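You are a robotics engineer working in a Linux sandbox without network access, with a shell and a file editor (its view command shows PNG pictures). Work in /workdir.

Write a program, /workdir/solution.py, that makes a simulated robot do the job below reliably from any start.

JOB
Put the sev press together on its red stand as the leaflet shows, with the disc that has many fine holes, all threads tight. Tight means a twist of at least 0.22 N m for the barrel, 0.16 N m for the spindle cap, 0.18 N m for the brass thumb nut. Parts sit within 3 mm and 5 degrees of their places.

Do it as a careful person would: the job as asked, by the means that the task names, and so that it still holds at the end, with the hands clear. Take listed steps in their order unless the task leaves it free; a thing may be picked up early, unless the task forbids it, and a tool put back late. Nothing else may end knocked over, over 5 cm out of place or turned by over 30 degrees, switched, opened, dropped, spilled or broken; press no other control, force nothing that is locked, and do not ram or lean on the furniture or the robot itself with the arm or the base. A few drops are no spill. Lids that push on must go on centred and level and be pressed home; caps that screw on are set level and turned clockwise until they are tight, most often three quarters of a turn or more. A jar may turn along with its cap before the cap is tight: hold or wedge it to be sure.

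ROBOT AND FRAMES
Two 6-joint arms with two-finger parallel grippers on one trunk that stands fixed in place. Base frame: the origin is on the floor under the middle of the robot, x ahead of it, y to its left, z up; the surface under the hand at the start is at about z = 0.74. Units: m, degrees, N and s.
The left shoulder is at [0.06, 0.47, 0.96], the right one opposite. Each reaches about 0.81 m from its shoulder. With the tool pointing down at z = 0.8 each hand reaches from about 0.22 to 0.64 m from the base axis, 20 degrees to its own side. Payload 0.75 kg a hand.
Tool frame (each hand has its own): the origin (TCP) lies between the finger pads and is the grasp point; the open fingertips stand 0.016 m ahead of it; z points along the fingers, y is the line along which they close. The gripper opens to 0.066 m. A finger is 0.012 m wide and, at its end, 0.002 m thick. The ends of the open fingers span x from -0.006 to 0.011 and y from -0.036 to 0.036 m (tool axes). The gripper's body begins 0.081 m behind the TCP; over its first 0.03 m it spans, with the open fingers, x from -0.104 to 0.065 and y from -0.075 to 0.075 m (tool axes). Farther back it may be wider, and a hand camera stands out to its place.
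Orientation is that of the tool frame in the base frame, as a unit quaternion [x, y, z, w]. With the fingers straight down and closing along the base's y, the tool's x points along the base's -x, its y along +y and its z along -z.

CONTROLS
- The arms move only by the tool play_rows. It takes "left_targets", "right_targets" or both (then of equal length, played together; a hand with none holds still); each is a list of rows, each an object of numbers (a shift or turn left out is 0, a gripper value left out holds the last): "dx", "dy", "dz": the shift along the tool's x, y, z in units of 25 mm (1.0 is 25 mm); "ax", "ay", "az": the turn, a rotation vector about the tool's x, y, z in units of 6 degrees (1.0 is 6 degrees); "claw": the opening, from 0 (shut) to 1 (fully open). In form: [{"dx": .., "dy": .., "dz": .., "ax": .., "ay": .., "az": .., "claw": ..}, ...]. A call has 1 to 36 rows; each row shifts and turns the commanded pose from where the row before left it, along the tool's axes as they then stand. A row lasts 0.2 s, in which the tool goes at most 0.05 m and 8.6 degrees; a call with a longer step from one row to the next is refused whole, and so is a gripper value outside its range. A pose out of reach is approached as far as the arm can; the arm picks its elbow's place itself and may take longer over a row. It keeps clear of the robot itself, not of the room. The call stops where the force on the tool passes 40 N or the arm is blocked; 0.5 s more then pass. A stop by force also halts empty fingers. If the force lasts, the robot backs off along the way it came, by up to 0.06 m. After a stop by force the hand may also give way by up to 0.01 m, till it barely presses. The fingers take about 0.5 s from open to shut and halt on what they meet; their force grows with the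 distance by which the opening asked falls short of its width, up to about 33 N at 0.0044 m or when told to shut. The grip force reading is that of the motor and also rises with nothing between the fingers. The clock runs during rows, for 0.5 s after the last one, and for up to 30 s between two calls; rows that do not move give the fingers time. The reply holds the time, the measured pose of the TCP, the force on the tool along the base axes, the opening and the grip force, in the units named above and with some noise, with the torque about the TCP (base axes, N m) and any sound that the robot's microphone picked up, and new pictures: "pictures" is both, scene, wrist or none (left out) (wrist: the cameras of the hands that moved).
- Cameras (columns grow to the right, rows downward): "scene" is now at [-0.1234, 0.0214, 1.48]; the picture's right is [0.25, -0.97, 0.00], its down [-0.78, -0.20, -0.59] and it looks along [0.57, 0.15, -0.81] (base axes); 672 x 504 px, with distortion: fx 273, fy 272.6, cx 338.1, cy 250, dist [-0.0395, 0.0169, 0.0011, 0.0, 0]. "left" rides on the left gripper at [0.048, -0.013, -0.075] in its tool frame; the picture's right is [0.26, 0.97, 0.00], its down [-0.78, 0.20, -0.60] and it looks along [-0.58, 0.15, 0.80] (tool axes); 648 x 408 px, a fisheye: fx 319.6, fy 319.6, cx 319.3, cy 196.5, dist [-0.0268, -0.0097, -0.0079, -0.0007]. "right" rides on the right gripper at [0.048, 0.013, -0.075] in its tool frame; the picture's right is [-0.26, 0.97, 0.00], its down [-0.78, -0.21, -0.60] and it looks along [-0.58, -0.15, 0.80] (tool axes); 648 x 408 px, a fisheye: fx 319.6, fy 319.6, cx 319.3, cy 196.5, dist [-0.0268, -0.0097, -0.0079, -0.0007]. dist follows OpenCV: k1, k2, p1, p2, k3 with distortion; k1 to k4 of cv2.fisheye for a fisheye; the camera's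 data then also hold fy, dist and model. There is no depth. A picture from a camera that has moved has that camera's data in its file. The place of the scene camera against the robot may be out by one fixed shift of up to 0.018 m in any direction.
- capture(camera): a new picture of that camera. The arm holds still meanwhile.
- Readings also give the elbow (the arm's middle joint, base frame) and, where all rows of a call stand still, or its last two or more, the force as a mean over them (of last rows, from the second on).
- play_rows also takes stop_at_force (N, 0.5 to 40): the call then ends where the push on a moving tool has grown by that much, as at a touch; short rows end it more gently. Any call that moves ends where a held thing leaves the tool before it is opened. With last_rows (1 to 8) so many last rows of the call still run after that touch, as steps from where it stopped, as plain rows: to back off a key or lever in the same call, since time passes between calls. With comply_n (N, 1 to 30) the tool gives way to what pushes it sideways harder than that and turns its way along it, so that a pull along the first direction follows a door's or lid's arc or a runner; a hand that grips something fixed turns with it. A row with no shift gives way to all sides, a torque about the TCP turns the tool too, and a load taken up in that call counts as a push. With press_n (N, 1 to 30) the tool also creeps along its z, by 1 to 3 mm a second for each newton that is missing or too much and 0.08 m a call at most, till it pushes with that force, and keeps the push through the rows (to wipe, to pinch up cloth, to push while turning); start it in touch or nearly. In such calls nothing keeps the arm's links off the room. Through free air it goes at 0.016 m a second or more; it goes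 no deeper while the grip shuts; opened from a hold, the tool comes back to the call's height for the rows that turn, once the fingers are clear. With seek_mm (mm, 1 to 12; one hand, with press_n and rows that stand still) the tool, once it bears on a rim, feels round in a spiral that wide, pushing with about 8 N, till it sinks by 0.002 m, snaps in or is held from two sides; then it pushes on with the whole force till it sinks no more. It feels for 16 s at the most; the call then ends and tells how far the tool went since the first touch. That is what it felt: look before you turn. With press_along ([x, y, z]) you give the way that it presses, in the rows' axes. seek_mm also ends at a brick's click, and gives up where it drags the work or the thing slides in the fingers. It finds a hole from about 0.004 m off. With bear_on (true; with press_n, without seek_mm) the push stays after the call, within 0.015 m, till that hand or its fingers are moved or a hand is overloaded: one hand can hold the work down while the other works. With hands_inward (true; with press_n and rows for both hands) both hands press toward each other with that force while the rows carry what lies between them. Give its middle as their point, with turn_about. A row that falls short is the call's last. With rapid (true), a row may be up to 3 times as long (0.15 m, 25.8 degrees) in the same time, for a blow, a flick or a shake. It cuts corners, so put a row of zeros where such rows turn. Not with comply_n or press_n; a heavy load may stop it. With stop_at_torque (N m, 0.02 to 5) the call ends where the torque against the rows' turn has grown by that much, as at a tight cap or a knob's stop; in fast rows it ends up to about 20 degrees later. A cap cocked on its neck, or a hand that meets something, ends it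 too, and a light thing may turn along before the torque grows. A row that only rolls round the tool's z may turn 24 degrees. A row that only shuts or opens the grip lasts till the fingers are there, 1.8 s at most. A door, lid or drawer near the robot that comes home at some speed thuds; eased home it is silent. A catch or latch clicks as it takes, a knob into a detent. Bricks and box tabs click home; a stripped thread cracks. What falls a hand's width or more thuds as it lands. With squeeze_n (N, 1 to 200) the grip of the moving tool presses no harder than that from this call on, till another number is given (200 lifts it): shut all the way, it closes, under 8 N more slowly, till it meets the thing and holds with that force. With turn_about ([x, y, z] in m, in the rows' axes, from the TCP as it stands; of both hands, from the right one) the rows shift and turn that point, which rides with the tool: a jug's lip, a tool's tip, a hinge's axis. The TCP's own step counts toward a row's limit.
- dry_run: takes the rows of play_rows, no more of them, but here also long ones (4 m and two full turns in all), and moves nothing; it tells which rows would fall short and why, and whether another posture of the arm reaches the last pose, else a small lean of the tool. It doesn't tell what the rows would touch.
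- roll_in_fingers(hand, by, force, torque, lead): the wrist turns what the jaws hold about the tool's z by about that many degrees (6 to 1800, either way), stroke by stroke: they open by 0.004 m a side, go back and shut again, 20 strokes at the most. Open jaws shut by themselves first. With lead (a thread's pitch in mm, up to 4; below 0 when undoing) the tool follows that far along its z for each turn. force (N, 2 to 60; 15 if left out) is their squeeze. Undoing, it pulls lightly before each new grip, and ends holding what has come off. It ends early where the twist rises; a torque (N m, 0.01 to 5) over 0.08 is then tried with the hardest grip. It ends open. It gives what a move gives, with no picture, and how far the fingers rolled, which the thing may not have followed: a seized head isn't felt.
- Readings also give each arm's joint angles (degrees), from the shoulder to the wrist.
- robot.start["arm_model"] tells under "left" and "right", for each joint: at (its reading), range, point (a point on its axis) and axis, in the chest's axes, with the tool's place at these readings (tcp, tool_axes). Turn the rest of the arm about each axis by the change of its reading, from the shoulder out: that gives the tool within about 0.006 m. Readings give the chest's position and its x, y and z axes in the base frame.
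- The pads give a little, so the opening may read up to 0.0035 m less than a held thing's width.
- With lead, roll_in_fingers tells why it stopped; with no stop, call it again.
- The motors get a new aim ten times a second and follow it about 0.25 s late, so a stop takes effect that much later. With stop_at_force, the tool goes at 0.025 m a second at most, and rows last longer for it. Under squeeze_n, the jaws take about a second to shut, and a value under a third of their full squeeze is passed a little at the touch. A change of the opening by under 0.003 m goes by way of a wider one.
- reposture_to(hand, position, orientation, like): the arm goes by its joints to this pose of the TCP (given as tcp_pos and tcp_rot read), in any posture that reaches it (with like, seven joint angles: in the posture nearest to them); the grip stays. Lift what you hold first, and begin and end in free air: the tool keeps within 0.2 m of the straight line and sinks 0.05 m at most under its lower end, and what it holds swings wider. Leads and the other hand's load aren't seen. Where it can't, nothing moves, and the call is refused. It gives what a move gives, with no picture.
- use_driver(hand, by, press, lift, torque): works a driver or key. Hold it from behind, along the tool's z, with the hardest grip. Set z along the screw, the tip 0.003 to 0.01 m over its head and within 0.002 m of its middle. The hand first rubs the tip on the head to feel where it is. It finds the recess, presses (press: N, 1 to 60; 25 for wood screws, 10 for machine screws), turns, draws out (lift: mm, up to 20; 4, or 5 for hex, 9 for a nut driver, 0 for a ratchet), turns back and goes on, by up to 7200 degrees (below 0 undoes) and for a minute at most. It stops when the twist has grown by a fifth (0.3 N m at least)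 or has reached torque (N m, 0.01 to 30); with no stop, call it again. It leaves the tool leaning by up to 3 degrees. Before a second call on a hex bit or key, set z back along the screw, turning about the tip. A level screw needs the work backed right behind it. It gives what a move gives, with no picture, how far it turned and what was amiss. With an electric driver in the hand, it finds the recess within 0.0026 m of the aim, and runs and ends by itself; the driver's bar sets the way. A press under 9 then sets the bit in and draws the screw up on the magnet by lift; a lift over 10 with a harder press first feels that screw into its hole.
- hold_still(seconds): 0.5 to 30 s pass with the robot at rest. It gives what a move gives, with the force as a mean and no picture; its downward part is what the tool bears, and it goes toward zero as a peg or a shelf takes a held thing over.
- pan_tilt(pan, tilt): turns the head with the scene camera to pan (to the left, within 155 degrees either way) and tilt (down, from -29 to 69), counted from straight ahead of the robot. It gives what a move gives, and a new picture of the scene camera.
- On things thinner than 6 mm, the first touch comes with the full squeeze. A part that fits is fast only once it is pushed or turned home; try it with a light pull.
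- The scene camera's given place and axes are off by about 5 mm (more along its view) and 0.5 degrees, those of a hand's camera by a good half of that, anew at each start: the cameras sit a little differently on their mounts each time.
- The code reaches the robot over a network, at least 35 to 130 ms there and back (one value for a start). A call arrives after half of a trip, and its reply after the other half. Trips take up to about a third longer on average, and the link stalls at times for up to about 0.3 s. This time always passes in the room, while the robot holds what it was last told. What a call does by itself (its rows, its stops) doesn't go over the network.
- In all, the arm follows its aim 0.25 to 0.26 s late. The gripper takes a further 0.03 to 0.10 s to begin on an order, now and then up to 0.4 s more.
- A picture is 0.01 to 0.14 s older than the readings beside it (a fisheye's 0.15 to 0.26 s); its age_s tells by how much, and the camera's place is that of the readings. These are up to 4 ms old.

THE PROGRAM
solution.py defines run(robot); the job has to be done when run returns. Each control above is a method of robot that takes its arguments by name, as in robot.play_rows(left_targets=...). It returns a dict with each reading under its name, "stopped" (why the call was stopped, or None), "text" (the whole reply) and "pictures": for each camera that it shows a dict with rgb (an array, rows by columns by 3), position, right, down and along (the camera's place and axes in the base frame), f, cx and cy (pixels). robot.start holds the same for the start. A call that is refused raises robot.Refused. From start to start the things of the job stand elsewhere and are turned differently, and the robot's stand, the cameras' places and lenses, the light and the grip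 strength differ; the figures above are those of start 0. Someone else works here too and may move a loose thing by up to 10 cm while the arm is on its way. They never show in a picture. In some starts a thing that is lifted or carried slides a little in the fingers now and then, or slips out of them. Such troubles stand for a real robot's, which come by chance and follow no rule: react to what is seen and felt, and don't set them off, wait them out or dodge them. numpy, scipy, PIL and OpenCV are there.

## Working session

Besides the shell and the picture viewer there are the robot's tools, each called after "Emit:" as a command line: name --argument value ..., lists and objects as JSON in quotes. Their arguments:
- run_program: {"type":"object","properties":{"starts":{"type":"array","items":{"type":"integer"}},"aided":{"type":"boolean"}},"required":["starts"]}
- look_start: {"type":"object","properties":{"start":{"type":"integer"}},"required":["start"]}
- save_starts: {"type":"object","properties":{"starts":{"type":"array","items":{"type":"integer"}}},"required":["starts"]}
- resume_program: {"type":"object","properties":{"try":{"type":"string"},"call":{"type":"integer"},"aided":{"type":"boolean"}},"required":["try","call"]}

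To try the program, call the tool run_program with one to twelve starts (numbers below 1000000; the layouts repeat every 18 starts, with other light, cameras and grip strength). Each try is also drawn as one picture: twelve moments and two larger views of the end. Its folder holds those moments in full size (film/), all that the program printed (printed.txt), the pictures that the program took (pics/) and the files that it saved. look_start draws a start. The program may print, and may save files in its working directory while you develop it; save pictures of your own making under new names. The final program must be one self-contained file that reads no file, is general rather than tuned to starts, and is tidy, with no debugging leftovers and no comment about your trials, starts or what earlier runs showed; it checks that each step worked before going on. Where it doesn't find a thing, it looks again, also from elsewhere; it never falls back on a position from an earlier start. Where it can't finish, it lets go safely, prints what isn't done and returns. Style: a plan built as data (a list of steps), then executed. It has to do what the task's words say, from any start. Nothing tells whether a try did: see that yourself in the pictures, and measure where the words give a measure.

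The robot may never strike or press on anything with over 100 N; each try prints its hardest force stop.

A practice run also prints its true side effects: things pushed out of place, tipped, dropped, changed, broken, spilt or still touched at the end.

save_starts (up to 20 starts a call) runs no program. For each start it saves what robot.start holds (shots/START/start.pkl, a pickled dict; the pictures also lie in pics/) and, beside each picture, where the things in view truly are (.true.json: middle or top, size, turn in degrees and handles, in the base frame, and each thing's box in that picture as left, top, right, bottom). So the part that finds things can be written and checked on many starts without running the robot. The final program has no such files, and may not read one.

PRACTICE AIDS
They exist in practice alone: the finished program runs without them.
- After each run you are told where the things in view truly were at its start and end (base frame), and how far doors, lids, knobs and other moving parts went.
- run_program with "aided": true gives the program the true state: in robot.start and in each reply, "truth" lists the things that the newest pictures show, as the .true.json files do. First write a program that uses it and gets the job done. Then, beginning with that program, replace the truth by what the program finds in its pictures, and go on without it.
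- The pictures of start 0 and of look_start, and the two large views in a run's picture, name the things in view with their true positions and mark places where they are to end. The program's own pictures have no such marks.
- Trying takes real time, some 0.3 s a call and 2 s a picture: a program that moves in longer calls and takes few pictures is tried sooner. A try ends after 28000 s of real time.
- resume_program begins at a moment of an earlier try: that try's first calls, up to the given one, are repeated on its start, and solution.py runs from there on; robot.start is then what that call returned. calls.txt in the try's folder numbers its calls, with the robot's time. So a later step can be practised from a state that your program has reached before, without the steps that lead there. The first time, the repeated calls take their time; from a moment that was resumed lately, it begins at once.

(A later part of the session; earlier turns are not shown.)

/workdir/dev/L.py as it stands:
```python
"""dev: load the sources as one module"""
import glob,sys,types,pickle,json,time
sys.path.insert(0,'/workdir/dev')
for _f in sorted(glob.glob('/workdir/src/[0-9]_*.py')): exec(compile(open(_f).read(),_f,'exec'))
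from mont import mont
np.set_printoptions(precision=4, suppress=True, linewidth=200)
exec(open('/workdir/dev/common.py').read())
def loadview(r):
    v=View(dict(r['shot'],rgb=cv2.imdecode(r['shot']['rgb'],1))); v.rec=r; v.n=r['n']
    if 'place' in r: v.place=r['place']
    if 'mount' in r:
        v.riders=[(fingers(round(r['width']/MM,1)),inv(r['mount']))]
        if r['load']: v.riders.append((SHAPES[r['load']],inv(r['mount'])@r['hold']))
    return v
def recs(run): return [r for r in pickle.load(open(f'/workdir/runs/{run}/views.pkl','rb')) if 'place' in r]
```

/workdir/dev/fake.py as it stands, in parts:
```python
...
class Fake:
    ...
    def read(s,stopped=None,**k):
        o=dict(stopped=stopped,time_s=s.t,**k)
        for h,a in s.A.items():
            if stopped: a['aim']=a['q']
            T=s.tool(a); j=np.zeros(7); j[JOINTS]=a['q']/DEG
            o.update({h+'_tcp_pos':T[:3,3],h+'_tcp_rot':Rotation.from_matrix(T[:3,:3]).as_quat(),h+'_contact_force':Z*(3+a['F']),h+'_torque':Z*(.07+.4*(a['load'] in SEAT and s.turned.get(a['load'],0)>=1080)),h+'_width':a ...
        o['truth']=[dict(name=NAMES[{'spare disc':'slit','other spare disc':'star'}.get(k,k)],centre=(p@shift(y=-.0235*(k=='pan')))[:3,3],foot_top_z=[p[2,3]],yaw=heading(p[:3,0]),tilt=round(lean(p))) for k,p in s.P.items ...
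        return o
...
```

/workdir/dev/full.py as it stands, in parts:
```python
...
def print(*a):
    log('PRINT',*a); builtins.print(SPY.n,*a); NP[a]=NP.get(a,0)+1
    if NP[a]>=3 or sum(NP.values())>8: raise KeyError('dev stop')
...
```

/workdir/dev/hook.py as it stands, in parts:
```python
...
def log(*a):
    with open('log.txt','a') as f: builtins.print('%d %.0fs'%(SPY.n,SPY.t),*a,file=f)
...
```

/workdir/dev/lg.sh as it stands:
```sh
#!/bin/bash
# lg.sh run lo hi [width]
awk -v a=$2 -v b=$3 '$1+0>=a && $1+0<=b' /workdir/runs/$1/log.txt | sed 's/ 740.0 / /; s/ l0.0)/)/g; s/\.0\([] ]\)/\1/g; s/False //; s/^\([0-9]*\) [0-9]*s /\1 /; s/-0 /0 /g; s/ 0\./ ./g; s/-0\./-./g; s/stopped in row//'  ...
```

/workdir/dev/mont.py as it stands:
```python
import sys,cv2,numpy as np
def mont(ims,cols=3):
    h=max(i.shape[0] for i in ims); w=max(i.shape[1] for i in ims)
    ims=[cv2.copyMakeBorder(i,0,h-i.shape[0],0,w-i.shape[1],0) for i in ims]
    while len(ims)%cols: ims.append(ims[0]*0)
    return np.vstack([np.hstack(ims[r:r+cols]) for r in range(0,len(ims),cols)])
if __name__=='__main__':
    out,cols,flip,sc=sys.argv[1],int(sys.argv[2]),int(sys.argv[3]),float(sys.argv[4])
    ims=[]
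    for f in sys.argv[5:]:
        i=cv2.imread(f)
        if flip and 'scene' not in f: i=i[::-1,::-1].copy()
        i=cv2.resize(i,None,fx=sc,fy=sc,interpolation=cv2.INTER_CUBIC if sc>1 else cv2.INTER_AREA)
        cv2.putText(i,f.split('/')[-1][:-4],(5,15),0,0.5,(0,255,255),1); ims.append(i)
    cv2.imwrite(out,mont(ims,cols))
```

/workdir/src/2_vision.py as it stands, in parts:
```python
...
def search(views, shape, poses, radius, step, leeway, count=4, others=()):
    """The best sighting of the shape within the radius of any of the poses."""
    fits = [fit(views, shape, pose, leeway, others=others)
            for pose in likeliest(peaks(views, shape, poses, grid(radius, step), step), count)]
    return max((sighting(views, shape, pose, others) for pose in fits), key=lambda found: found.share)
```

```bash
cd /workdir && grep -n "nut\|PRINT" runs/017_start41/log.txt | head -20 | cut -c1-200; dev/lg.sh 017_start41 610 900 150 | head -120
```

```text
12:61 138s seek nut 11 36 0.75/14 (1.8 -107.9 0.3 y89.9 l0.0) true (2.0 -109.0 0.0 y42.0 t0)
13:61 138s SURVEY [] stand[0.0 0.0 0.0  leaflet[8.2 -0.1 1.4  green tray[-0.0 0.6 1.4  grey tray[1.2 -0.6 -0.5  disc[-0.5 0.6 1.3  spare disc[5.7 156.0 1.2  other spare disc[-7.7 -155.5 1.2  ring[0.3 
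36:105 253s PRINT The pan doesn't sit right; trying again.
209:578 1112s seek nut 2 1 0.78/16 (2.4 -108.6 0.2 y94.9 l0.0) true (3.9 -108.9 0.0 y43.0 t0)
210:578 1112s PICK left nut tilt (10, 0) eff 0.72 open 40 (318.6 194.6 740.0 y3.9 l0.0)
211:581 1128s confirm nut 0.66 [-0.2 -0.4 -0.0 | -0.0 0.0 1.7]
212:583 1130s confirm nut 0.78 [0.2 -0.4 -0.9 | -0.0 0.0 -2.0]
214:593 1139s inhand nut [-0.8 2.0 -0.1 | 0.0 0.0 0.3] 0.59 (4.6 -110.4 25.9 y94.1 l0.7) true (4.9 -108.9 27.0 y43.0 t0) w 0.0248
215:596 1154s inhand nut [-0.2 -0.1 -0.0 | 0.0 0.0 0.2] 0.53 (1.3 2.1 265.4 y-26.2 l1.0) true (1.9 3.0 266.0 y-77.0 t1) w 0.0247
217:598 1156s inhand nut [0.1 0.0 0.0 | 0.0 0.0 0.2] 0.45 (-0.5 -1.6 241.1 y-26.9 l0.3) true (1.0 0.0 241.0 y-77.0 t1) w 0.0247
377:788 1563s PRINT Trouble: the nut doesn't get tight; trying again.
445:879 1751s MEASURE nut 0.81/44 (0.2 -0.1 227.6 y-51.7 l0.0) true (0.0 0.0 227.0 y-97.0 t0) 
446:879 1751s MARK nut
447:879 1751s PRINT The sev press is put together.
448:882 1766s FINAL pan(-0.2 0.5 8.0 y-1.0 t0) ring(0.0 0.0 66.0 y-3.0 t0) disc(-0.0 1.0 70.0 y-36.0 t0) barrel(0.0 0.0 72.0 y-82.0 t0) piston(0.0 0.0 72.0 y30.0 t0) cap(0.0 0.0 149.0 y103.0 t0) handl
612 press 1 .63/218 [0 .6 0 | 0 0 .1] true (427 194 y-91.0)
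617 twist 179 (0.2 0 231.7 y-86.2 l0.2) P 8.5 T .03 true (1 1 232 y49 t0) (427 194 y-91.0)
618 twist 239 (0 -.1 231.7 y-146.1 l0.1) P -8.1 T .06 true (0 1 232 y-11 t0) (427 194 y-91.0)
619 twist 299 (0.1 -.9 231.4 y154 l0.1) P -8.6 T .07 true (0 0 232 y-71 t0) (427 194 y-91.0)
622 press 1 .63/215 [-.3 -.5 0 | 0 0 0] true (427 194 y-91.0)
626 twist 359 (-.4 -.8 230.9 y-86.1 l0.4) P 7.6 T .01 true (1 0 231 y-131 t0) (427 194 y-91.0)
627 twist 419 (-.5 .3 230.9 y-145.9 l0.2) P -6.8 T .04 true (1 1 231 y170 t0) (427 194 y-91.0)
628 twist 478 (-1 0 230.8 y154.3 l0.1) P -7.2 T .06 true (0 1 231 y110 t0) (427 194 y-91.0)
631 press 1 .64/212 [0.2 0 0 | 0 0 0] true (427 194 y-91.0)
633   stopped:  4 (left hand): the torque grew by the amount asked; the commanded pose is now the measured one
633 twist 538 True (0.1 -.4 229.8 y-43.6 l0.3) P -.1 T -.06 true (1 1 231 y93 t1) (427 194 y-91.0)
634   wind (0 -.6 229.8 y-44.3 l0.2) P .3 T .07 (1 1 231 y92 t0) (427 194 y-91.0)
635   wind (-.7 -1 229.7 y-45.8 l0.3) P 5.2 T .04 (0 0 231 y91 t0) (427 194 y-91.0)
636   wind (-.9 -1.2 229.7 y-47 l0.2) P 5.5 T .07 (0 0 231 y89 t0) (427 194 y-91.0)
637   wind (-.6 -.8 229.7 y-48.9 l0.3) P 3.7 T .02 (1 0 231 y88 t0) (427 194 y-91.0)
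638   wind (-.8 -1.1 229.7 y-50.2 l0.2) P 6.1 T .04 (0 0 231 y86 t0) (427 194 y-91.0)
639   wind (-.9 -1.2 229.7 y-51.9 l0.3) P 5.1 T .03 (0 0 231 y84 t0) (427 194 y-91.0)
640   wind (-1 -1.3 229.7 y-53.1 l0.2) P 5.9 T .07 (0 0 231 y83 t0) (427 194 y-91.0)
641   wind (-1.1 -1.2 229.7 y-54.8 l0.2) P 6.3 T .04 (0 0 231 y82 t0) (427 194 y-91.0)
642   wind (-1 -1.4 229.5 y-56.5 l0.4) P 6.2 T .04 (0 0 231 y80 t0) (427 194 y-91.0)
643   wind (-1.2 -1.4 229.5 y-57.6 l0.2) P 4.7 T .04 (0 0 231 y79 t0) (427 194 y-91.0)
644   wind (-.9 -1.1 229.5 y-59.5 l0.3) P 5.4 T .05 (1 0 231 y77 t0) (427 194 y-91.0)
645   wind (-1.2 -1.3 229.6 y-60.7 l0.2) P 6.5 T .07 (0 0 231 y76 t0) (427 194 y-91.0)
645 WOUND .22
646 twist 572 (-.1 .2 229.6 y-120.7 l0.6) P 7.7 T .04 true (2 1 231 y16 t1) (427 194 y-91.0)
647 twist 632 (0.2 .9 229.5 y179.4 l0.4) P -10 T .00 true (1 1 231 y-44 t0) (427 194 y-91.0)
648 twist 692 (-.3 -.1 229.5 y146.3 l0.1) P -7.6 T .08 true (0 0 231 y-77 t0) (427 194 y-91.0)
651 press 1 .66/208 [0 .1 0 | 0 0 0] true (427 194 y-91.0)
653   stopped:  3 (left hand): the torque grew by the amount asked; the commanded pose is now the measured one
653 twist 725 True (0.2 0 228.7 y-30 l0.1) P .6 T -.08 true (1 1 231 y-80 t1) (427 194 y-91.0)
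654   wind (0 -.3 228.7 y-30.7 l0.2) P -.3 T .02 (1 1 231 y-81 t0) (427 194 y-91.0)
655   wind (-1.2 -1.1 228.5 y-32.2 l0.3) P 2.5 T -.00 (0 1 231 y-82 t0) (427 194 y-91.0)
656   wind (-1.3 -1.3 228.5 y-33.6 l0.4) P 4 T .04 (-1 0 231 y-83 t0) (427 194 y-91.0)
657   wind (-2.1 -1.5 228.7 y-35.4 l0.4) P 4.7 T .05 (-1 0 231 y-83 t1) (427 194 y-91.0)
658   wind (-2.2 -1.6 228.7 y-36.6 l0.5) P 4.3 T .05 (-1 0 231 y-85 t1) (427 194 y-91.0)
659   wind (-1.5 -.8 228.6 y-38.3 l0.3) P 3.1 T .04 (-1 1 231 y-86 t1) (427 194 y-91.0)
660   wind (-1.5 -1 228.6 y-39.5 l0.3) P 6.5 T .06 (-1 1 231 y-87 t1) (427 194 y-91.0)
661   wind (-1.6 -1 228.6 y-41.4 l0.4) P 3.6 T .04 (-1 1 231 y-89 t1) (427 194 y-91.0)
662   wind (-1.7 -1 228.6 y-42.6 l0.6) P 4.9 T .01 (-1 1 231 y-90 t1) (427 194 y-91.0)
663   wind (-1.8 -1.1 228.6 y-44 l0.6) P 5.2 T .06 (-1 1 231 y-91 t1) (427 194 y-91.0)
664   wind (-1.4 -.9 228.6 y-45.7 l0.7) P 3.8 T .01 (-1 1 231 y-93 t0) (427 194 y-91.0)
665   wind (-1.6 -1 228.7 y-46.8 l0.6) P 4.1 T .05 (-1 1 231 y-94 t0) (427 194 y-91.0)
665 WOUND .22
666 twist 746 (-.2 -.1 228.4 y-107.2 l0.2) P 8.8 T .01 true (1 1 230 y-154 t0) (427 194 y-91.0)
667 twist 806 (0.6 .3 228.3 y-167.6 l0.2) P -9.1 T .06 true (2 1 230 y146 t1) (427 194 y-91.0)
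668 twist 867 (-.5 -.1 228.2 y146.2 l0.1) P -5.8 T .01 true (0 0 230 y100 t0) (427 194 y-91.0)
671 press 1 .63/210 [-.3 -.2 0 | 0 0 -0] true (427 194 y-91.0)
673   stopped:  7 (left hand): the torque grew by the amount asked; the commanded pose is now the measured one
673 twist 913 True (-.2 -.1 227.7 y-54.4 l0.4) P 1.9 T -.07 true (1 1 230 y73 t0) (427 194 y-91.0)
674   wind (-.3 -.3 227.7 y-55.2 l0.2) P 1 T .03 (1 1 230 y72 t0) (427 194 y-91.0)
675   wind (-1.2 -.7 227.8 y-56.6 l0.4) P 6.8 T .04 (0 1 230 y71 t0) (427 194 y-91.0)
676   wind (-1.3 -.7 227.8 y-57.9 l0.2) P 4.1 T .08 (0 0 230 y70 t0) (427 194 y-91.0)
677   wind (-1.7 -1.2 228 y-59.8 l0.5) P 3.9 T -.01 (0 0 230 y68 t0) (427 194 y-91.0)
678   wind (-1.9 -1.2 228 y-61.1 l0.3) P 5.1 T .06 (0 0 230 y67 t0) (427 194 y-91.0)
679   wind (-1.5 -.9 227.9 y-62.7 l0.5) P 6.1 T .03 (0 0 230 y65 t0) (427 194 y-91.0)
680   wind (-1.5 -.9 227.9 y-63.9 l0.3) P 5.2 T .05 (0 0 230 y64 t0) (427 194 y-91.0)
681   wind (-1.8 -.9 228 y-65.6 l0.2) P 5.4 T .07 (0 0 230 y63 t0) (427 194 y-91.0)
682   wind (-1.3 -.6 227.7 y-67 l0.3) P 5.5 T .05 (0 1 230 y61 t0) (427 194 y-91.0)
683   wind (-1.5 -.6 227.7 y-68.3 l0.2) P 4.4 T .05 (0 1 230 y60 t0) (427 194 y-91.0)
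684   wind (-1.5 -.7 227.7 y-70.2 l0.5) P 4.7 T .05 (0 0 230 y59 t0) (427 194 y-91.0)
685   wind (-1.6 -.8 227.7 y-71.4 l0.3) P 5.1 T .04 (0 0 230 y57 t0) (427 194 y-91.0)
685 WOUND .21
686 twist 958 (0.1 .5 228.1 y-131.7 l0.4) P -7.1 T .03 true (2 1 230 y-2 t1) (427 194 y-91.0)
687 twist 1018 (0.9 1 228 y168.4 l0.4) P -8.5 T .07 true (2 1 230 y-59 t1) (427 194 y-91.0)
688 twist 1078 (0.2 .5 227.7 y146.1 l0.3) P -7 T .07 true (1 0 230 y-81 t0) (427 194 y-91.0)
691 press 1 .62/214 [0 0 0 | 0 0 0] true (427 194 y-91.0)
697   stopped:  4 (left hand): the torque grew by the amount asked; the commanded pose is now the measured one
697 twist 1100 True (-.5 .1 226.9 y-32.5 l0.2) P 2 T -.06 true (1 2 230 y-87 t1) (427 194 y-91.0)
698   wind (-.7 0 226.9 y-33.2 l0.2) P 1 T .08 (1 1 230 y-88 t0) (427 194 y-91.0)
699   wind (-.9 -.4 226.8 y-34.7 l0.3) P 2.6 T .04 (0 1 230 y-89 t0) (427 194 y-91.0)
700   wind (-2 -1.3 227.1 y-36.5 l0.3) P 5.9 T .04 (0 1 230 y-91 t0) (427 194 y-91.0)
701   wind (-2.1 -1.5 227.1 y-37.6 l0.3) P 4.6 T .01 (-1 0 230 y-92 t0) (427 194 y-91.0)
702   wind (-1.4 -1.1 226.9 y-39.3 l0.4) P 3.3 T .04 (0 0 230 y-93 t0) (427 194 y-91.0)
703   wind (-1.5 -1.3 226.9 y-40.4 l0.4) P 4.4 T .06 (0 0 230 y-95 t0) (427 194 y-91.0)
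704   wind (-1.8 -1.7 226.9 y-42.3 l0.4) P 5.7 T .06 (0 0 230 y-96 t0) (427 194 y-91.0)
705   wind (-1.6 -1.2 226.9 y-43.6 l0.4) P 4.7 T .05 (0 0 230 y-97 t0) (427 194 y-91.0)
706   wind (-1.7 -1.5 226.9 y-45.3 l0.5) P 5.8 T .03 (0 0 230 y-99 t0) (427 194 y-91.0)
707   wind (-1.8 -1.4 226.9 y-46.5 l0.5) P 6 T .13 (0 0 230 y-100 t0) (427 194 y-91.0)
708   wind (-1.6 -1.1 226.8 y-48.4 l0.4) P 5.5 T .06 (0 0 230 y-102 t0) (427 194 y-91.0)
709   wind (-1.6 -1.3 226.9 y-49.4 l0.3) P 5 T .09 (0 0 230 y-103 t0) (427 194 y-91.0)
709 WOUND .22
710 twist 1123 (0.4 1.9 227.2 y-109.9 l0.3) P 7.3 T .03 true (3 2.1 230 y-163 t1) (427 194 y-91.0)
711   stopped:  30 (left hand): the torque grew by the amount asked; the commanded pose is now the measured one
711 twist 1184 True (0.4 1.3 227.1 y-169.1 l0.5) P .1 T -.06 true (2 1 229 y140 t1) (427 194 y-91.0)
712   wind (0.2 1.4 227 y-169.7 l0.5) P 1.2 T .07 (2 1 229 y139 t1) (427 194 y-91.0)
713   wind (0.1 1.6 227.1 y-171.3 l0.7) P 1.3 T .06 (2 1 229 y138 t1) (427 194 y-91.0)
714   wind (-.1 1.7 227.1 y-172.7 l0.9) P .4 T .02 (1 1 229 y137 t1) (427 194 y-91.0)
715   wind (0.1 1.7 226.9 y-174.1 l0.5) P 1.4 T .06 (1 1 229 y136 t0) (427 194 y-91.0)
716   wind (0.1 1.6 226.8 y-175.9 l0.7) P 1.6 T .02 (1 1 229 y135 t0) (427 194 y-91.0)
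717   wind (0.1 1.5 226.7 y-176.9 l0.9) P 1.4 T .03 (1 1 229 y135 t0) (427 194 y-91.0)
718   wind (0.1 1.4 226.7 y-178.7 l0.6) P .8 T .02 (1 1 229 y134 t0) (427 194 y-91.0)
719   wind (0.2 1.7 226.7 y179.7 l0.7) P 1.7 T .06 (1 1 229 y132 t0) (427 194 y-91.0)
720   wind (-.5 1 226.2 y178.1 l0.6) P 1.6 T .09 (0 0 229 y131 t0) (427 194 y-91.0)
721   wind (-.5 .9 226.3 y177.1 l0.8) P -.4 T .06 (0 1 229 y130 t0) (427 194 y-91.0)
722   wind (-.3 1.2 226.2 y175.5 l0.8) P 1.6 T .04 (1 1 229 y129 t0) (427 194 y-91.0)
723   wind (-.4 1.1 226.3 y173.8 l0.9) P .2 T .06 (1 1 229 y127 t0) (427 194 y-91.0)
723 WOUND .21
724 twist 1260 (0.4 .4 226.1 y146.2 l0.3) P -8.2 T .03 true (0 0 229 y100 t0) (427 194 y-91.0)
727 press 1 .63/216 [0.2 -.1 0 | 0 0 0] true (427 194 y-91.0)
729   stopped:  3 (left hand): the torque grew by the amount asked; the commanded pose is now the measured one
729 twist 1288 True (0.3 .4 226.9 y-28.5 l0.2) P 1.9 T -.07 true (1 2 229 y99 t1) (427 194 y-91.0)
730   wind (0.1 .3 226.9 y-29.2 l0.1) P .8 T .03 (1 2 229 y98 t1) (427 194 y-91.0)
731   wind (-.2 -.3 226.9 y-31 l0.2) P 2.5 T -.01 (1 1 229 y96 t0) (427 194 y-91.0)
732   wind (-1.9 -.5 226.9 y-32.3 l0.2) P 5.7 T .07 (-1 1 229 y95 t0) (427 194 y-91.0)
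733   wind (-1.9 -.7 226.9 y-33.5 l0.2) P 4.1 T .06 (-1 1 229 y94 t0) (427 194 y-91.0)
734   wind (-2 -.8 226.9 y-35.5 l0.1) P 4.9 T -.01 (-1 1 229 y92 t0) (427 194 y-91.0)
735   wind (-2.1 -.9 227 y-36.9 l0.2) P 5.5 T .03 (-1 1 229 y91 t0) (427 194 y-91.0)
736   wind (-2 -.9 227 y-38.3 l0.4) P 4.8 T .00 (-1 1 229 y89 t0) (427 194 y-91.0)
737   wind (-2.1 -1 227 y-39.5 l0.4) P 6.1 T .05 (-1 0 229 y88 t0) (427 194 y-91.0)
738   wind (-1.9 -.8 226.9 y-41.4 l0.1) P 4.4 T .00 (0 1 229 y87 t0) (427 194 y-91.0)
739   wind (-2.1 -.9 227 y-42.5 l0.2) P 4.4 T .04 (-1 1 229 y85 t0) (427 194 y-91.0)
740   wind (-1.7 -.8 226.8 y-44.3 l0.4) P 4.4 T .04 (0 1 229 y84 t0) (427 194 y-91.0)
741   wind (-1.7 -.9 226.8 y-45.3 l0.4) P 4.7 T .04 (0 1 229 y83 t0) (427 194 y-91.0)
741 WOUND .21
742 twist 1307 (0.9 .3 226.8 y-105.9 l0.5) P 8.2 T .03 true (2 1 229 y24 t1) (427 194 y-91.0)
743   stopped:  29 (left hand): the torque grew by the amount asked; the commanded pose is now the measured one
743 twist 1367 True (0.7 .5 226.5 y-162.2 l0.4) P 1.4 T -.08 true (2 1 229 y-30 t1) (427 194 y-91.0)
744   wind (0.5 .5 226.5 y-162.8 l0.5) P .9 T .02 (2 1 229 y-30 t1) (427 194 y-91.0)
745   wind (0.5 .8 226.4 y-164.3 l0.7) P 1.2 T .06 (2 1 229 y-32 t1) (427 194 y-91.0)
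746   wind (0.5 .8 226.4 y-165.4 l0.8) P 1.9 T .05 (2 1 229 y-33 t1) (427 194 y-91.0)
```

View /workdir/runs/017_start41/film.png

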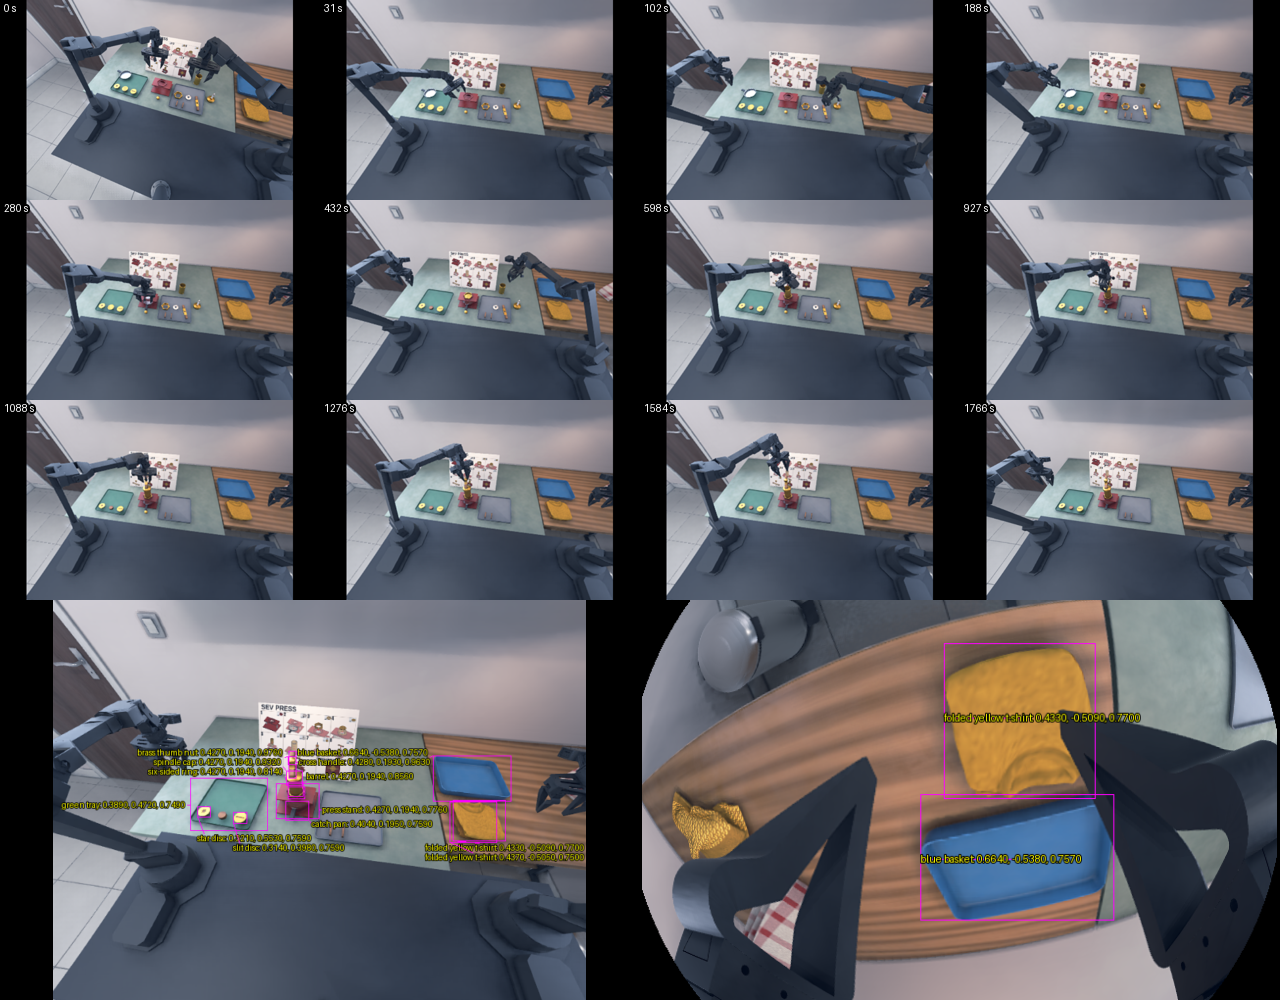

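```bash
cd /workdir && cat > dev/wound.py <<'E'
import sys,re
for run in sys.argv[1:]:
    L=open(f'/workdir/runs/{run}/log.txt').read().split('\n')
    print(run); buf=[];tw='';false=0
    for l in L:
        if ' twist ' in l: tw=l; buf=[]
        if '  wind' in l:
            m=re.search(r'y(\S+) l\S+ P (\S+) T (\S+) (.*)',l)
            t=re.findall(r'y(\S+) ',m.group(4)); 
            buf.append((float(m.group(1)),m.group(3).replace('0.','.'),[x.replace('.0','') for x in t]))
        if 'WOUND False' in l:
            false+=1
            if max(float(b[1]) for b in buf)>.15: print('    false high',tw.split()[0],tw.split()[3],' '.join('%s:%s'%(b[1],'/'.join(b[2])) for b in buf))
        if 'WOUND True' in l:
            print('  ',tw.split()[0],'turned',tw.split()[3],'false',false,'T0',re.search(r'T (\S+)',tw).group(1),'need',l.split()[-1],' '.join('%s:%s'%(b[1],'/'.join(b[2])) for b in buf)); false=0
        if 'MEASURE' in l and any(k in l for k in('nut','cap','barrel')): print('     ',l[:130])
        if 'PRINT' in l: print('     ',l[:100])
E
python3 dev/wound.py 017_start41 017_start42 017_start43 017_start50 017_start51 017_start52
```

```text
017_start41
      105 253s PRINT The pan doesn't sit right; trying again.
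   323 turned 1067 false 0 T0 -0.00 need 0.29 .20:-81/-91 .59:-82/-91
      332 656s MEASURE barrel 0.71/96 (-0.2 -0.6 72.2 y71.0 l0.0) true (0.0 0.0 72.0 y-81.0 t0) 
   486 turned 1052 false 0 T0 -0.04 need 0.22 .24:103/-91 .61:103/-91
      495 964s MEASURE cap 0.76/164 (0.4 -0.3 148.9 y11.6 l0.0) true (0.0 0.0 149.0 y103.0 t0) 
      788 1563s PRINT Trouble: the nut doesn't get tight; trying again.
   863 turned 2223 false 11 T0 -0.10 need 0.24 .17:-89/-91 .17:-89/-91 .19:-90/-91 .22:-91/-91 .24:-93/-91 .25:-93/-91 .29:-95/-91 .28:-96/-91 .31:-97/-91
      879 1751s MEASURE nut 0.81/44 (0.2 -0.1 227.6 y-51.7 l0.0) true (0.0 0.0 227.0 y-97.0 t0) 
      879 1751s PRINT The sev press is put together.
017_start42
   301 turned 1062 false 2 T0 -0.08 need 0.28 .16:180/-117 .47:180/-117
      310 608s MEASURE barrel 0.68/95 (-0.6 0.9 71.1 y135.2 l0.0) true (0.0 0.0 72.0 y180.0 t0) 
   501 turned 1057 false 2 T0 -0.08 need 0.22 .05:70/-117 .29:69/-117 .41:69/-117
      511 975s MEASURE cap 0.78/163 (0.1 0.0 149.4 y114.5 l0.0) true (0.0 -0.0 149.0 y69.0 t0) 
      585 1096s PRINT Trouble: the right arm was stopped on its way: stopped in row 13 (right hand): the h
      647 1227s PRINT Trouble: a pose is out of the left arm's reach; trying again.
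      647 1227s PRINT Trouble: a pose is out of the left arm's reach; trying again.
      647 1227s PRINT Trouble: a pose is out of the left arm's reach; trying again.
017_start43
   356 turned 1103 false 1 T0 -0.08 need 0.31 .07:62/-86 .18:61/-86 .45:61/-86
      367 773s MEASURE barrel 0.68/95 (-0.8 0.5 70.6 y-177.4 l0.0) true (-0.0 0.0 72.0 y61.0 t0) 
      436 886s PRINT Trouble: the piston doesn't go in; trying again.
      490 966s PRINT Trouble: the piston doesn't go in; trying again.
   672 turned 1065 false 1 T0 -0.14 need 0.23 .18:-91/-86 .48:-92/-86
      681 1324s MEASURE cap 0.76/161 (-0.1 0.1 149.2 y89.3 l0.0) true (-0.0 0.0 149.0 y-91.0 t0) 
      918 1834s PRINT Trouble: the nut doesn't get tight; trying again.
   977 turned 2472 false 2 T0 -0.14 need 0.24 .21:-3/-87 .28:-4/-87 .31:-5/-87 .31:-6/-87 .35:-7/-87
      989 2035s MEASURE nut 0.79/42 (0.3 -0.2 227.9 y167.3 l0.0) true (0.0 0.0 227.0 y-7.0 t0) 
      989 2035s PRINT The sev press is put together.
017_start50
   357 turned 1059 false 3 T0 -0.08 need 0.29 .08:71/177 .35:71/177 .73:71/177
      367 697s MEASURE barrel 0.64/96 (0.2 0.1 71.1 y106.4 l0.0) true (-0.0 0.0 72.0 y71.0 t0) 
   525 turned 1009 false 0 T0 -0.01 need 0.23 .21:19/177 .22:18/177 .27:16/177 .33:15/177 .29:13/177 .32:12/177
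      538 1044s MEASURE cap 0.75/160 (0.0 0.1 149.1 y-90.1 l0.0) true (-0.0 0.0 149.0 y12.0 t0) 
      713 1484s PRINT Trouble: the nut doesn't get tight; trying again.
    false high 741 2145 .18:-0/177 .24:-1/177 .24:-2/177 .22:-2/177 .26:-4/177 .27:-4/177 .26:-6/177 .27:-6/177 .28:-8/177 .26:-8/177 .26:-9/177 .25:-9/177
    false high 754 2202 .02:-8/177 .07:-8/177 .08:-8/177 .07:-8/177 .10:-9/177 .14:-9/177 .10:-9/177 .14:-9/177 .13:-10/177 .15:-10/177 .23:-10/177 .14:-10/177
      775 1626s PRINT Trouble: the nut slipped out of the fingers; trying again.
    false high 793 2221 .22:-22/177 .31:-22/177 .31:-23/177 .29:-23/177 .25:-24/177 .29:-24/177 .31:-24/177 .28:-25/177 .25:-25/177 .05:-25/177 .08:-25/177 .09:-25/177
      808 1692s PRINT Trouble: the nut slipped out of the fingers; trying again.
   823 turned 2240 false 4 T0 -0.07 need 0.25 .14:-25/177 .28:-26/177 .28:-26/177 .32:-26/177 .38:-27/177
      835 1749s MEASURE nut 0.73/44 (0.0 -0.1 228.2 y1.7 l0.0) true (-0.0 0.0 227.0 y-27.0 t0) 
      835 1749s PRINT The sev press is put together.
017_start51
   283 turned 1062 false 0 T0 -0.01 need 0.28 .06:-5/39 .24:-6/39 .54:-6/39
      293 630s MEASURE barrel 0.68/94 (0.7 -1.1 70.0 y-82.7 l0.0) true (-0.0 -0.0 72.0 y-5.0 t0) 
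   488 turned 1061 false 0 T0 -0.11 need 0.23 .20:-131/39 .30:-132/39 .32:-133/39 .37:-135/39
      499 1019s MEASURE cap 0.74/160 (0.8 0.2 149.3 y-82.2 l0.0) true (-0.0 -0.0 149.0 y-135.0 t0) 
      783 1569s PRINT Trouble: the nut doesn't get tight; trying again.
   826 turned 2176 false 2 T0 -0.14 need 0.24 .21:46/39 .32:46/39 .38:45/39
      836 1708s MEASURE nut 0.78/39 (0.5 -0.4 227.9 y24.9 l0.0) true (-0.0 -0.0 227.0 y45.0 t0) 
      836 1708s PRINT The sev press is put together.
017_start52
      357 734s PRINT Trouble: the barrel slipped out of the fingers; trying again.
      372 765s PRINT Trouble: the fingers missed the barrel; trying again.
      389 802s PRINT Trouble: the fingers missed the barrel; trying again.
      405 837s PRINT Trouble: the fingers missed the barrel; trying again.
```

```bash
cd /workdir && cat dev/g1.py; ls dev; cat dev/head.py 2>/dev/null | head -60; cat build.py
```

```text
"""re-run close seeks offline"""
exec(open('/workdir/dev/mock.py').read().split("if __name__")[0]) if 0 else exec(open('/workdir/dev/L.py').read())
class R0: start=pickle.load(open('/workdir/shots/0/start.pkl','rb'))
def cellat(run,n):
    S=pickle.load(open(f'/workdir/runs/{run}/states.pkl','rb')); k=max(k for k in S if isinstance(k,int) and k<=n)
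    c=Fitter(R0); c.__dict__.update(S[k]['cell'])
    for a,d in zip(c.arms,S[k]['arms']): a.__dict__.update(d)
    return c
def lines(run,key): return [l.split() for l in open(f'/workdir/runs/{run}/log.txt') if key in l]
RUNS=sorted(d.split('/')[-2] for d in glob.glob('/workdir/runs/0*/states.pkl') if d.split('/')[-2]>='014')
L.py
a1.py
a2.py
a3.py
a4.py
a5.py
a6.py
a7.py
a8.py
a9.py
b1.py
b2.py
ba.pkl
ba.py
base0.py
common.py
dims.py
dims2.py
dims3.py
e1.py
e2.py
e3.py
e4.py
e5.py
ed.py
f1.py
f2.py
fake.py
full.py
g1.py
hook.py
kin.py
leaf.py
lg.sh
lib0.py
m2.py
m3.py
mock.py
mont.py
moves.py
show.py
standT.pkl
standT2.pkl
v0.py
wound.py
x.py
"""build.py [hook files...]  -> solution.py ; without hooks it is the final program"""
import glob,sys
t=''.join(open(f).read() for f in sorted(glob.glob('src/[0-9]_*.py')))
if sys.argv[1:]:
    for f in ['common','hook']+[a for a in sys.argv[1:] if a!='hook']: t+='\n'+open(f'dev/{f}.py').read()
open('solution.py','w').write(t.rstrip()+'\n'); compile(t,'s','exec')
```

```bash
cd /workdir && cat dev/hook.py dev/common.py dev/L.py | cut -c1-220
```

```text
import builtins,pickle,time,traceback,os
np.set_printoptions(precision=4, suppress=True, linewidth=200)
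cv2.setNumThreads(1)
import ctypes
    for _n in ('openblas_set_num_threads','scipy_openblas_set_num_threads64_','scipy_openblas_set_num_threads','openblas_set_num_threads64_'):
        try: getattr(ctypes.CDLL(_l),_n)(1)
        except Exception: pass
class Spy:
    def __init__(s,r):
        s._r=r; s.start=r.start; s.Refused=r.Refused; s.n=0; s.truth={t['name']:t for t in r.start.get('truth',[])}; s.calls=[]; s.t=0
    def __getattr__(s,k):
        f=getattr(s._r,k)
        def g(**a):
            s.n+=1; t0=time.time(); o=f(**a); REAL[k]=REAL.get(k,0)+np.array([1,time.time()-t0])
            for t in o.get('truth') or []: s.truth[t['name']]=t
            s.t=o.get('time_s',s.t)
            s.calls.append((s.n,k,a,{k:v for k,v in o.items() if k not in('pictures',)}))
            if o.get('stopped'): log('  stopped:',o['stopped'])
            for key in o:
                if key not in s.start and key not in('taken','stopped','text','truth') and 'mean force' not in key and 'allow' not in key and 'stop' not in key: log('  +',key,o[key])
            return o
        return g
SPY=None; REAL={}; VIEWS=[]; T0=time.time()
def log(*a):
    with open('log.txt','a') as f: builtins.print('%d %.0fs'%(SPY.n,SPY.t),*a,file=f)
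def tp(k): return tpose(list(SPY.truth.values()),k)
_vi=View.__init__
def _init(s,shot):
    _vi(s,shot); s.rec=dict(shot=dict(shot,rgb=cv2.imencode('.png',shot['rgb'])[1]),n=SPY.n if SPY else 0,truth=list(SPY.truth.values()) if SPY else None); VIEWS.append(s.rec)
View.__init__=_init
_pl=Arm.placed
def _placed(s,v):
    _pl(s,v); v.rec.update(place=v.place,side=s.side,mount=s.mount)
    if 'width' not in v.rec: v.rec.update(width=s.reading('width'),load=s.load,hold=s.hold)
    return v
Arm.placed=_placed
_ov=Cell.overview
def _overview(s,*a,**k):
    v=_ov(s,*a,**k); v.rec.update(place=v.place,side='scene'); return v
Cell.overview=_overview
def state(c): return dict(arms=[{k:v for k,v in a.__dict__.items() if k not in('robot','readings','chain')} for a in c.arms],model=c.readings['arm_model'],cell={k:v for k,v in c.__dict__.items() if k not in('robot','read
STATES={}
def mark(c,tag):
    STATES[tag]=STATES[SPY.n]=pickle.loads(pickle.dumps(state(c))); log('MARK',tag)
def restore(robot,path,tag,cls):
    st=pickle.load(open(f'/workdir/runs/{path}/states.pkl','rb'))[tag]
    robot.start=dict(robot.start); robot.start.update(robot.hold_still(seconds=0.5)); robot.start['arm_model']=st['model']
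    robot.start['pictures']=pickle.load(open('/workdir/shots/0/start.pkl','rb'))['pictures']
    c=cls(robot); c.__dict__.update(st['cell'])
    for a,d in zip(c.arms,st['arms']): a.__dict__.update(d)
    return c
def devrun(body):
    def run(robot):
        global SPY
        SPY=Spy(robot)
        try: body(SPY)
        except Exception: log(traceback.format_exc()); builtins.print(traceback.format_exc()[-300:])
        log('END cpu %.0f real %.0f'%(time.process_time(),time.time()-T0),{k:v.round().tolist() for k,v in REAL.items()})
        pickle.dump(VIEWS,open('views.pkl','wb')); pickle.dump(STATES,open('states.pkl','wb')); pickle.dump(SPY.calls,open('calls.pkl','wb'))
    return run
NAMES={'stand':'press stand','pan':'catch pan','ring':'six-sided ring','disc':'fine-holed disc','barrel':'barrel','piston':'piston','cap':'spindle cap','handle':'cross handle','nut':'brass thumb nut','leaflet':'leaflet',
def tpose(truth,k):
    t=[t for t in truth if t['name']==NAMES[k]]
    if not t: return None
    t=t[0]; P=shift(*t['centre'][:2],t['foot_top_z'][0])@turn(Z,t['yaw'])
    if k=='pan': P=P@shift(y=.0235)
    return P
def draw(view,items,sc=2,crop=None,text=None,others=()):
    im=cv2.resize(np.clip(view.rgb,0,255).astype(np.uint8)[:,:,::-1],None,fx=sc,fy=sc,interpolation=cv2.INTER_CUBIC)
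    C=[]
    for shape,pose in items:
        o=view.outline(shape,pose,others)
        if not o: C.append(view.project(pose[:3,3])[None]); continue
        view.match(o,3); C.append(o.pixels)
        for p,off,w in zip(o.pixels,o.misses,o.strengths):
            cv2.circle(im,tuple((((p+.5)*sc-.5)*16).astype(int)),14,(0,255,0) if abs(off)<1 and w>0.03 else (255,0,255),-1,cv2.LINE_AA,4)
    if crop:
        c=C[0]; c=(c.min(0)+c.max(0))/2*sc
        im=cv2.getRectSubPix(im,crop,tuple(map(float,np.clip(c.round(),0,np.array(im.shape[1::-1])-1))))
    im=im[::-1,::-1].copy() if view.fisheye else im
    if text: cv2.putText(im,text,(3,13),0,0.45,(0,0,0),3); cv2.putText(im,text,(3,13),0,0.45,(0,255,255),1)
    return im
def ps(P): return 'None' if P is None else '(%.1f %.1f %.1f y%.1f l%.1f)'%(*(P[:3,3]*1e3),heading(P[:3,0]),lean(P))
def ds(a,b):
    if a is None or b is None: return 'None'
    e=between(a,b); return '[%.1f %.1f %.1f | %.1f %.1f %.1f]'%(*(e[:3]*1e3),*(e[3:]/DEG))
def support(views,shape,pose,others=()): return sighting(views,shape,pose,others).share
"""dev: load the sources as one module"""
import glob,sys,types,pickle,json,time
sys.path.insert(0,'/workdir/dev')
for _f in sorted(glob.glob('/workdir/src/[0-9]_*.py')): exec(compile(open(_f).read(),_f,'exec'))
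from mont import mont
np.set_printoptions(precision=4, suppress=True, linewidth=200)
exec(open('/workdir/dev/common.py').read())
def loadview(r):
    v=View(dict(r['shot'],rgb=cv2.imdecode(r['shot']['rgb'],1))); v.rec=r; v.n=r['n']
    if 'place' in r: v.place=r['place']
    if 'mount' in r:
        v.riders=[(fingers(round(r['width']/MM,1)),inv(r['mount']))]
        if r['load']: v.riders.append((SHAPES[r['load']],inv(r['mount'])@r['hold']))
    return v
def recs(run): return [r for r in pickle.load(open(f'/workdir/runs/{run}/views.pkl','rb')) if 'place' in r]
```

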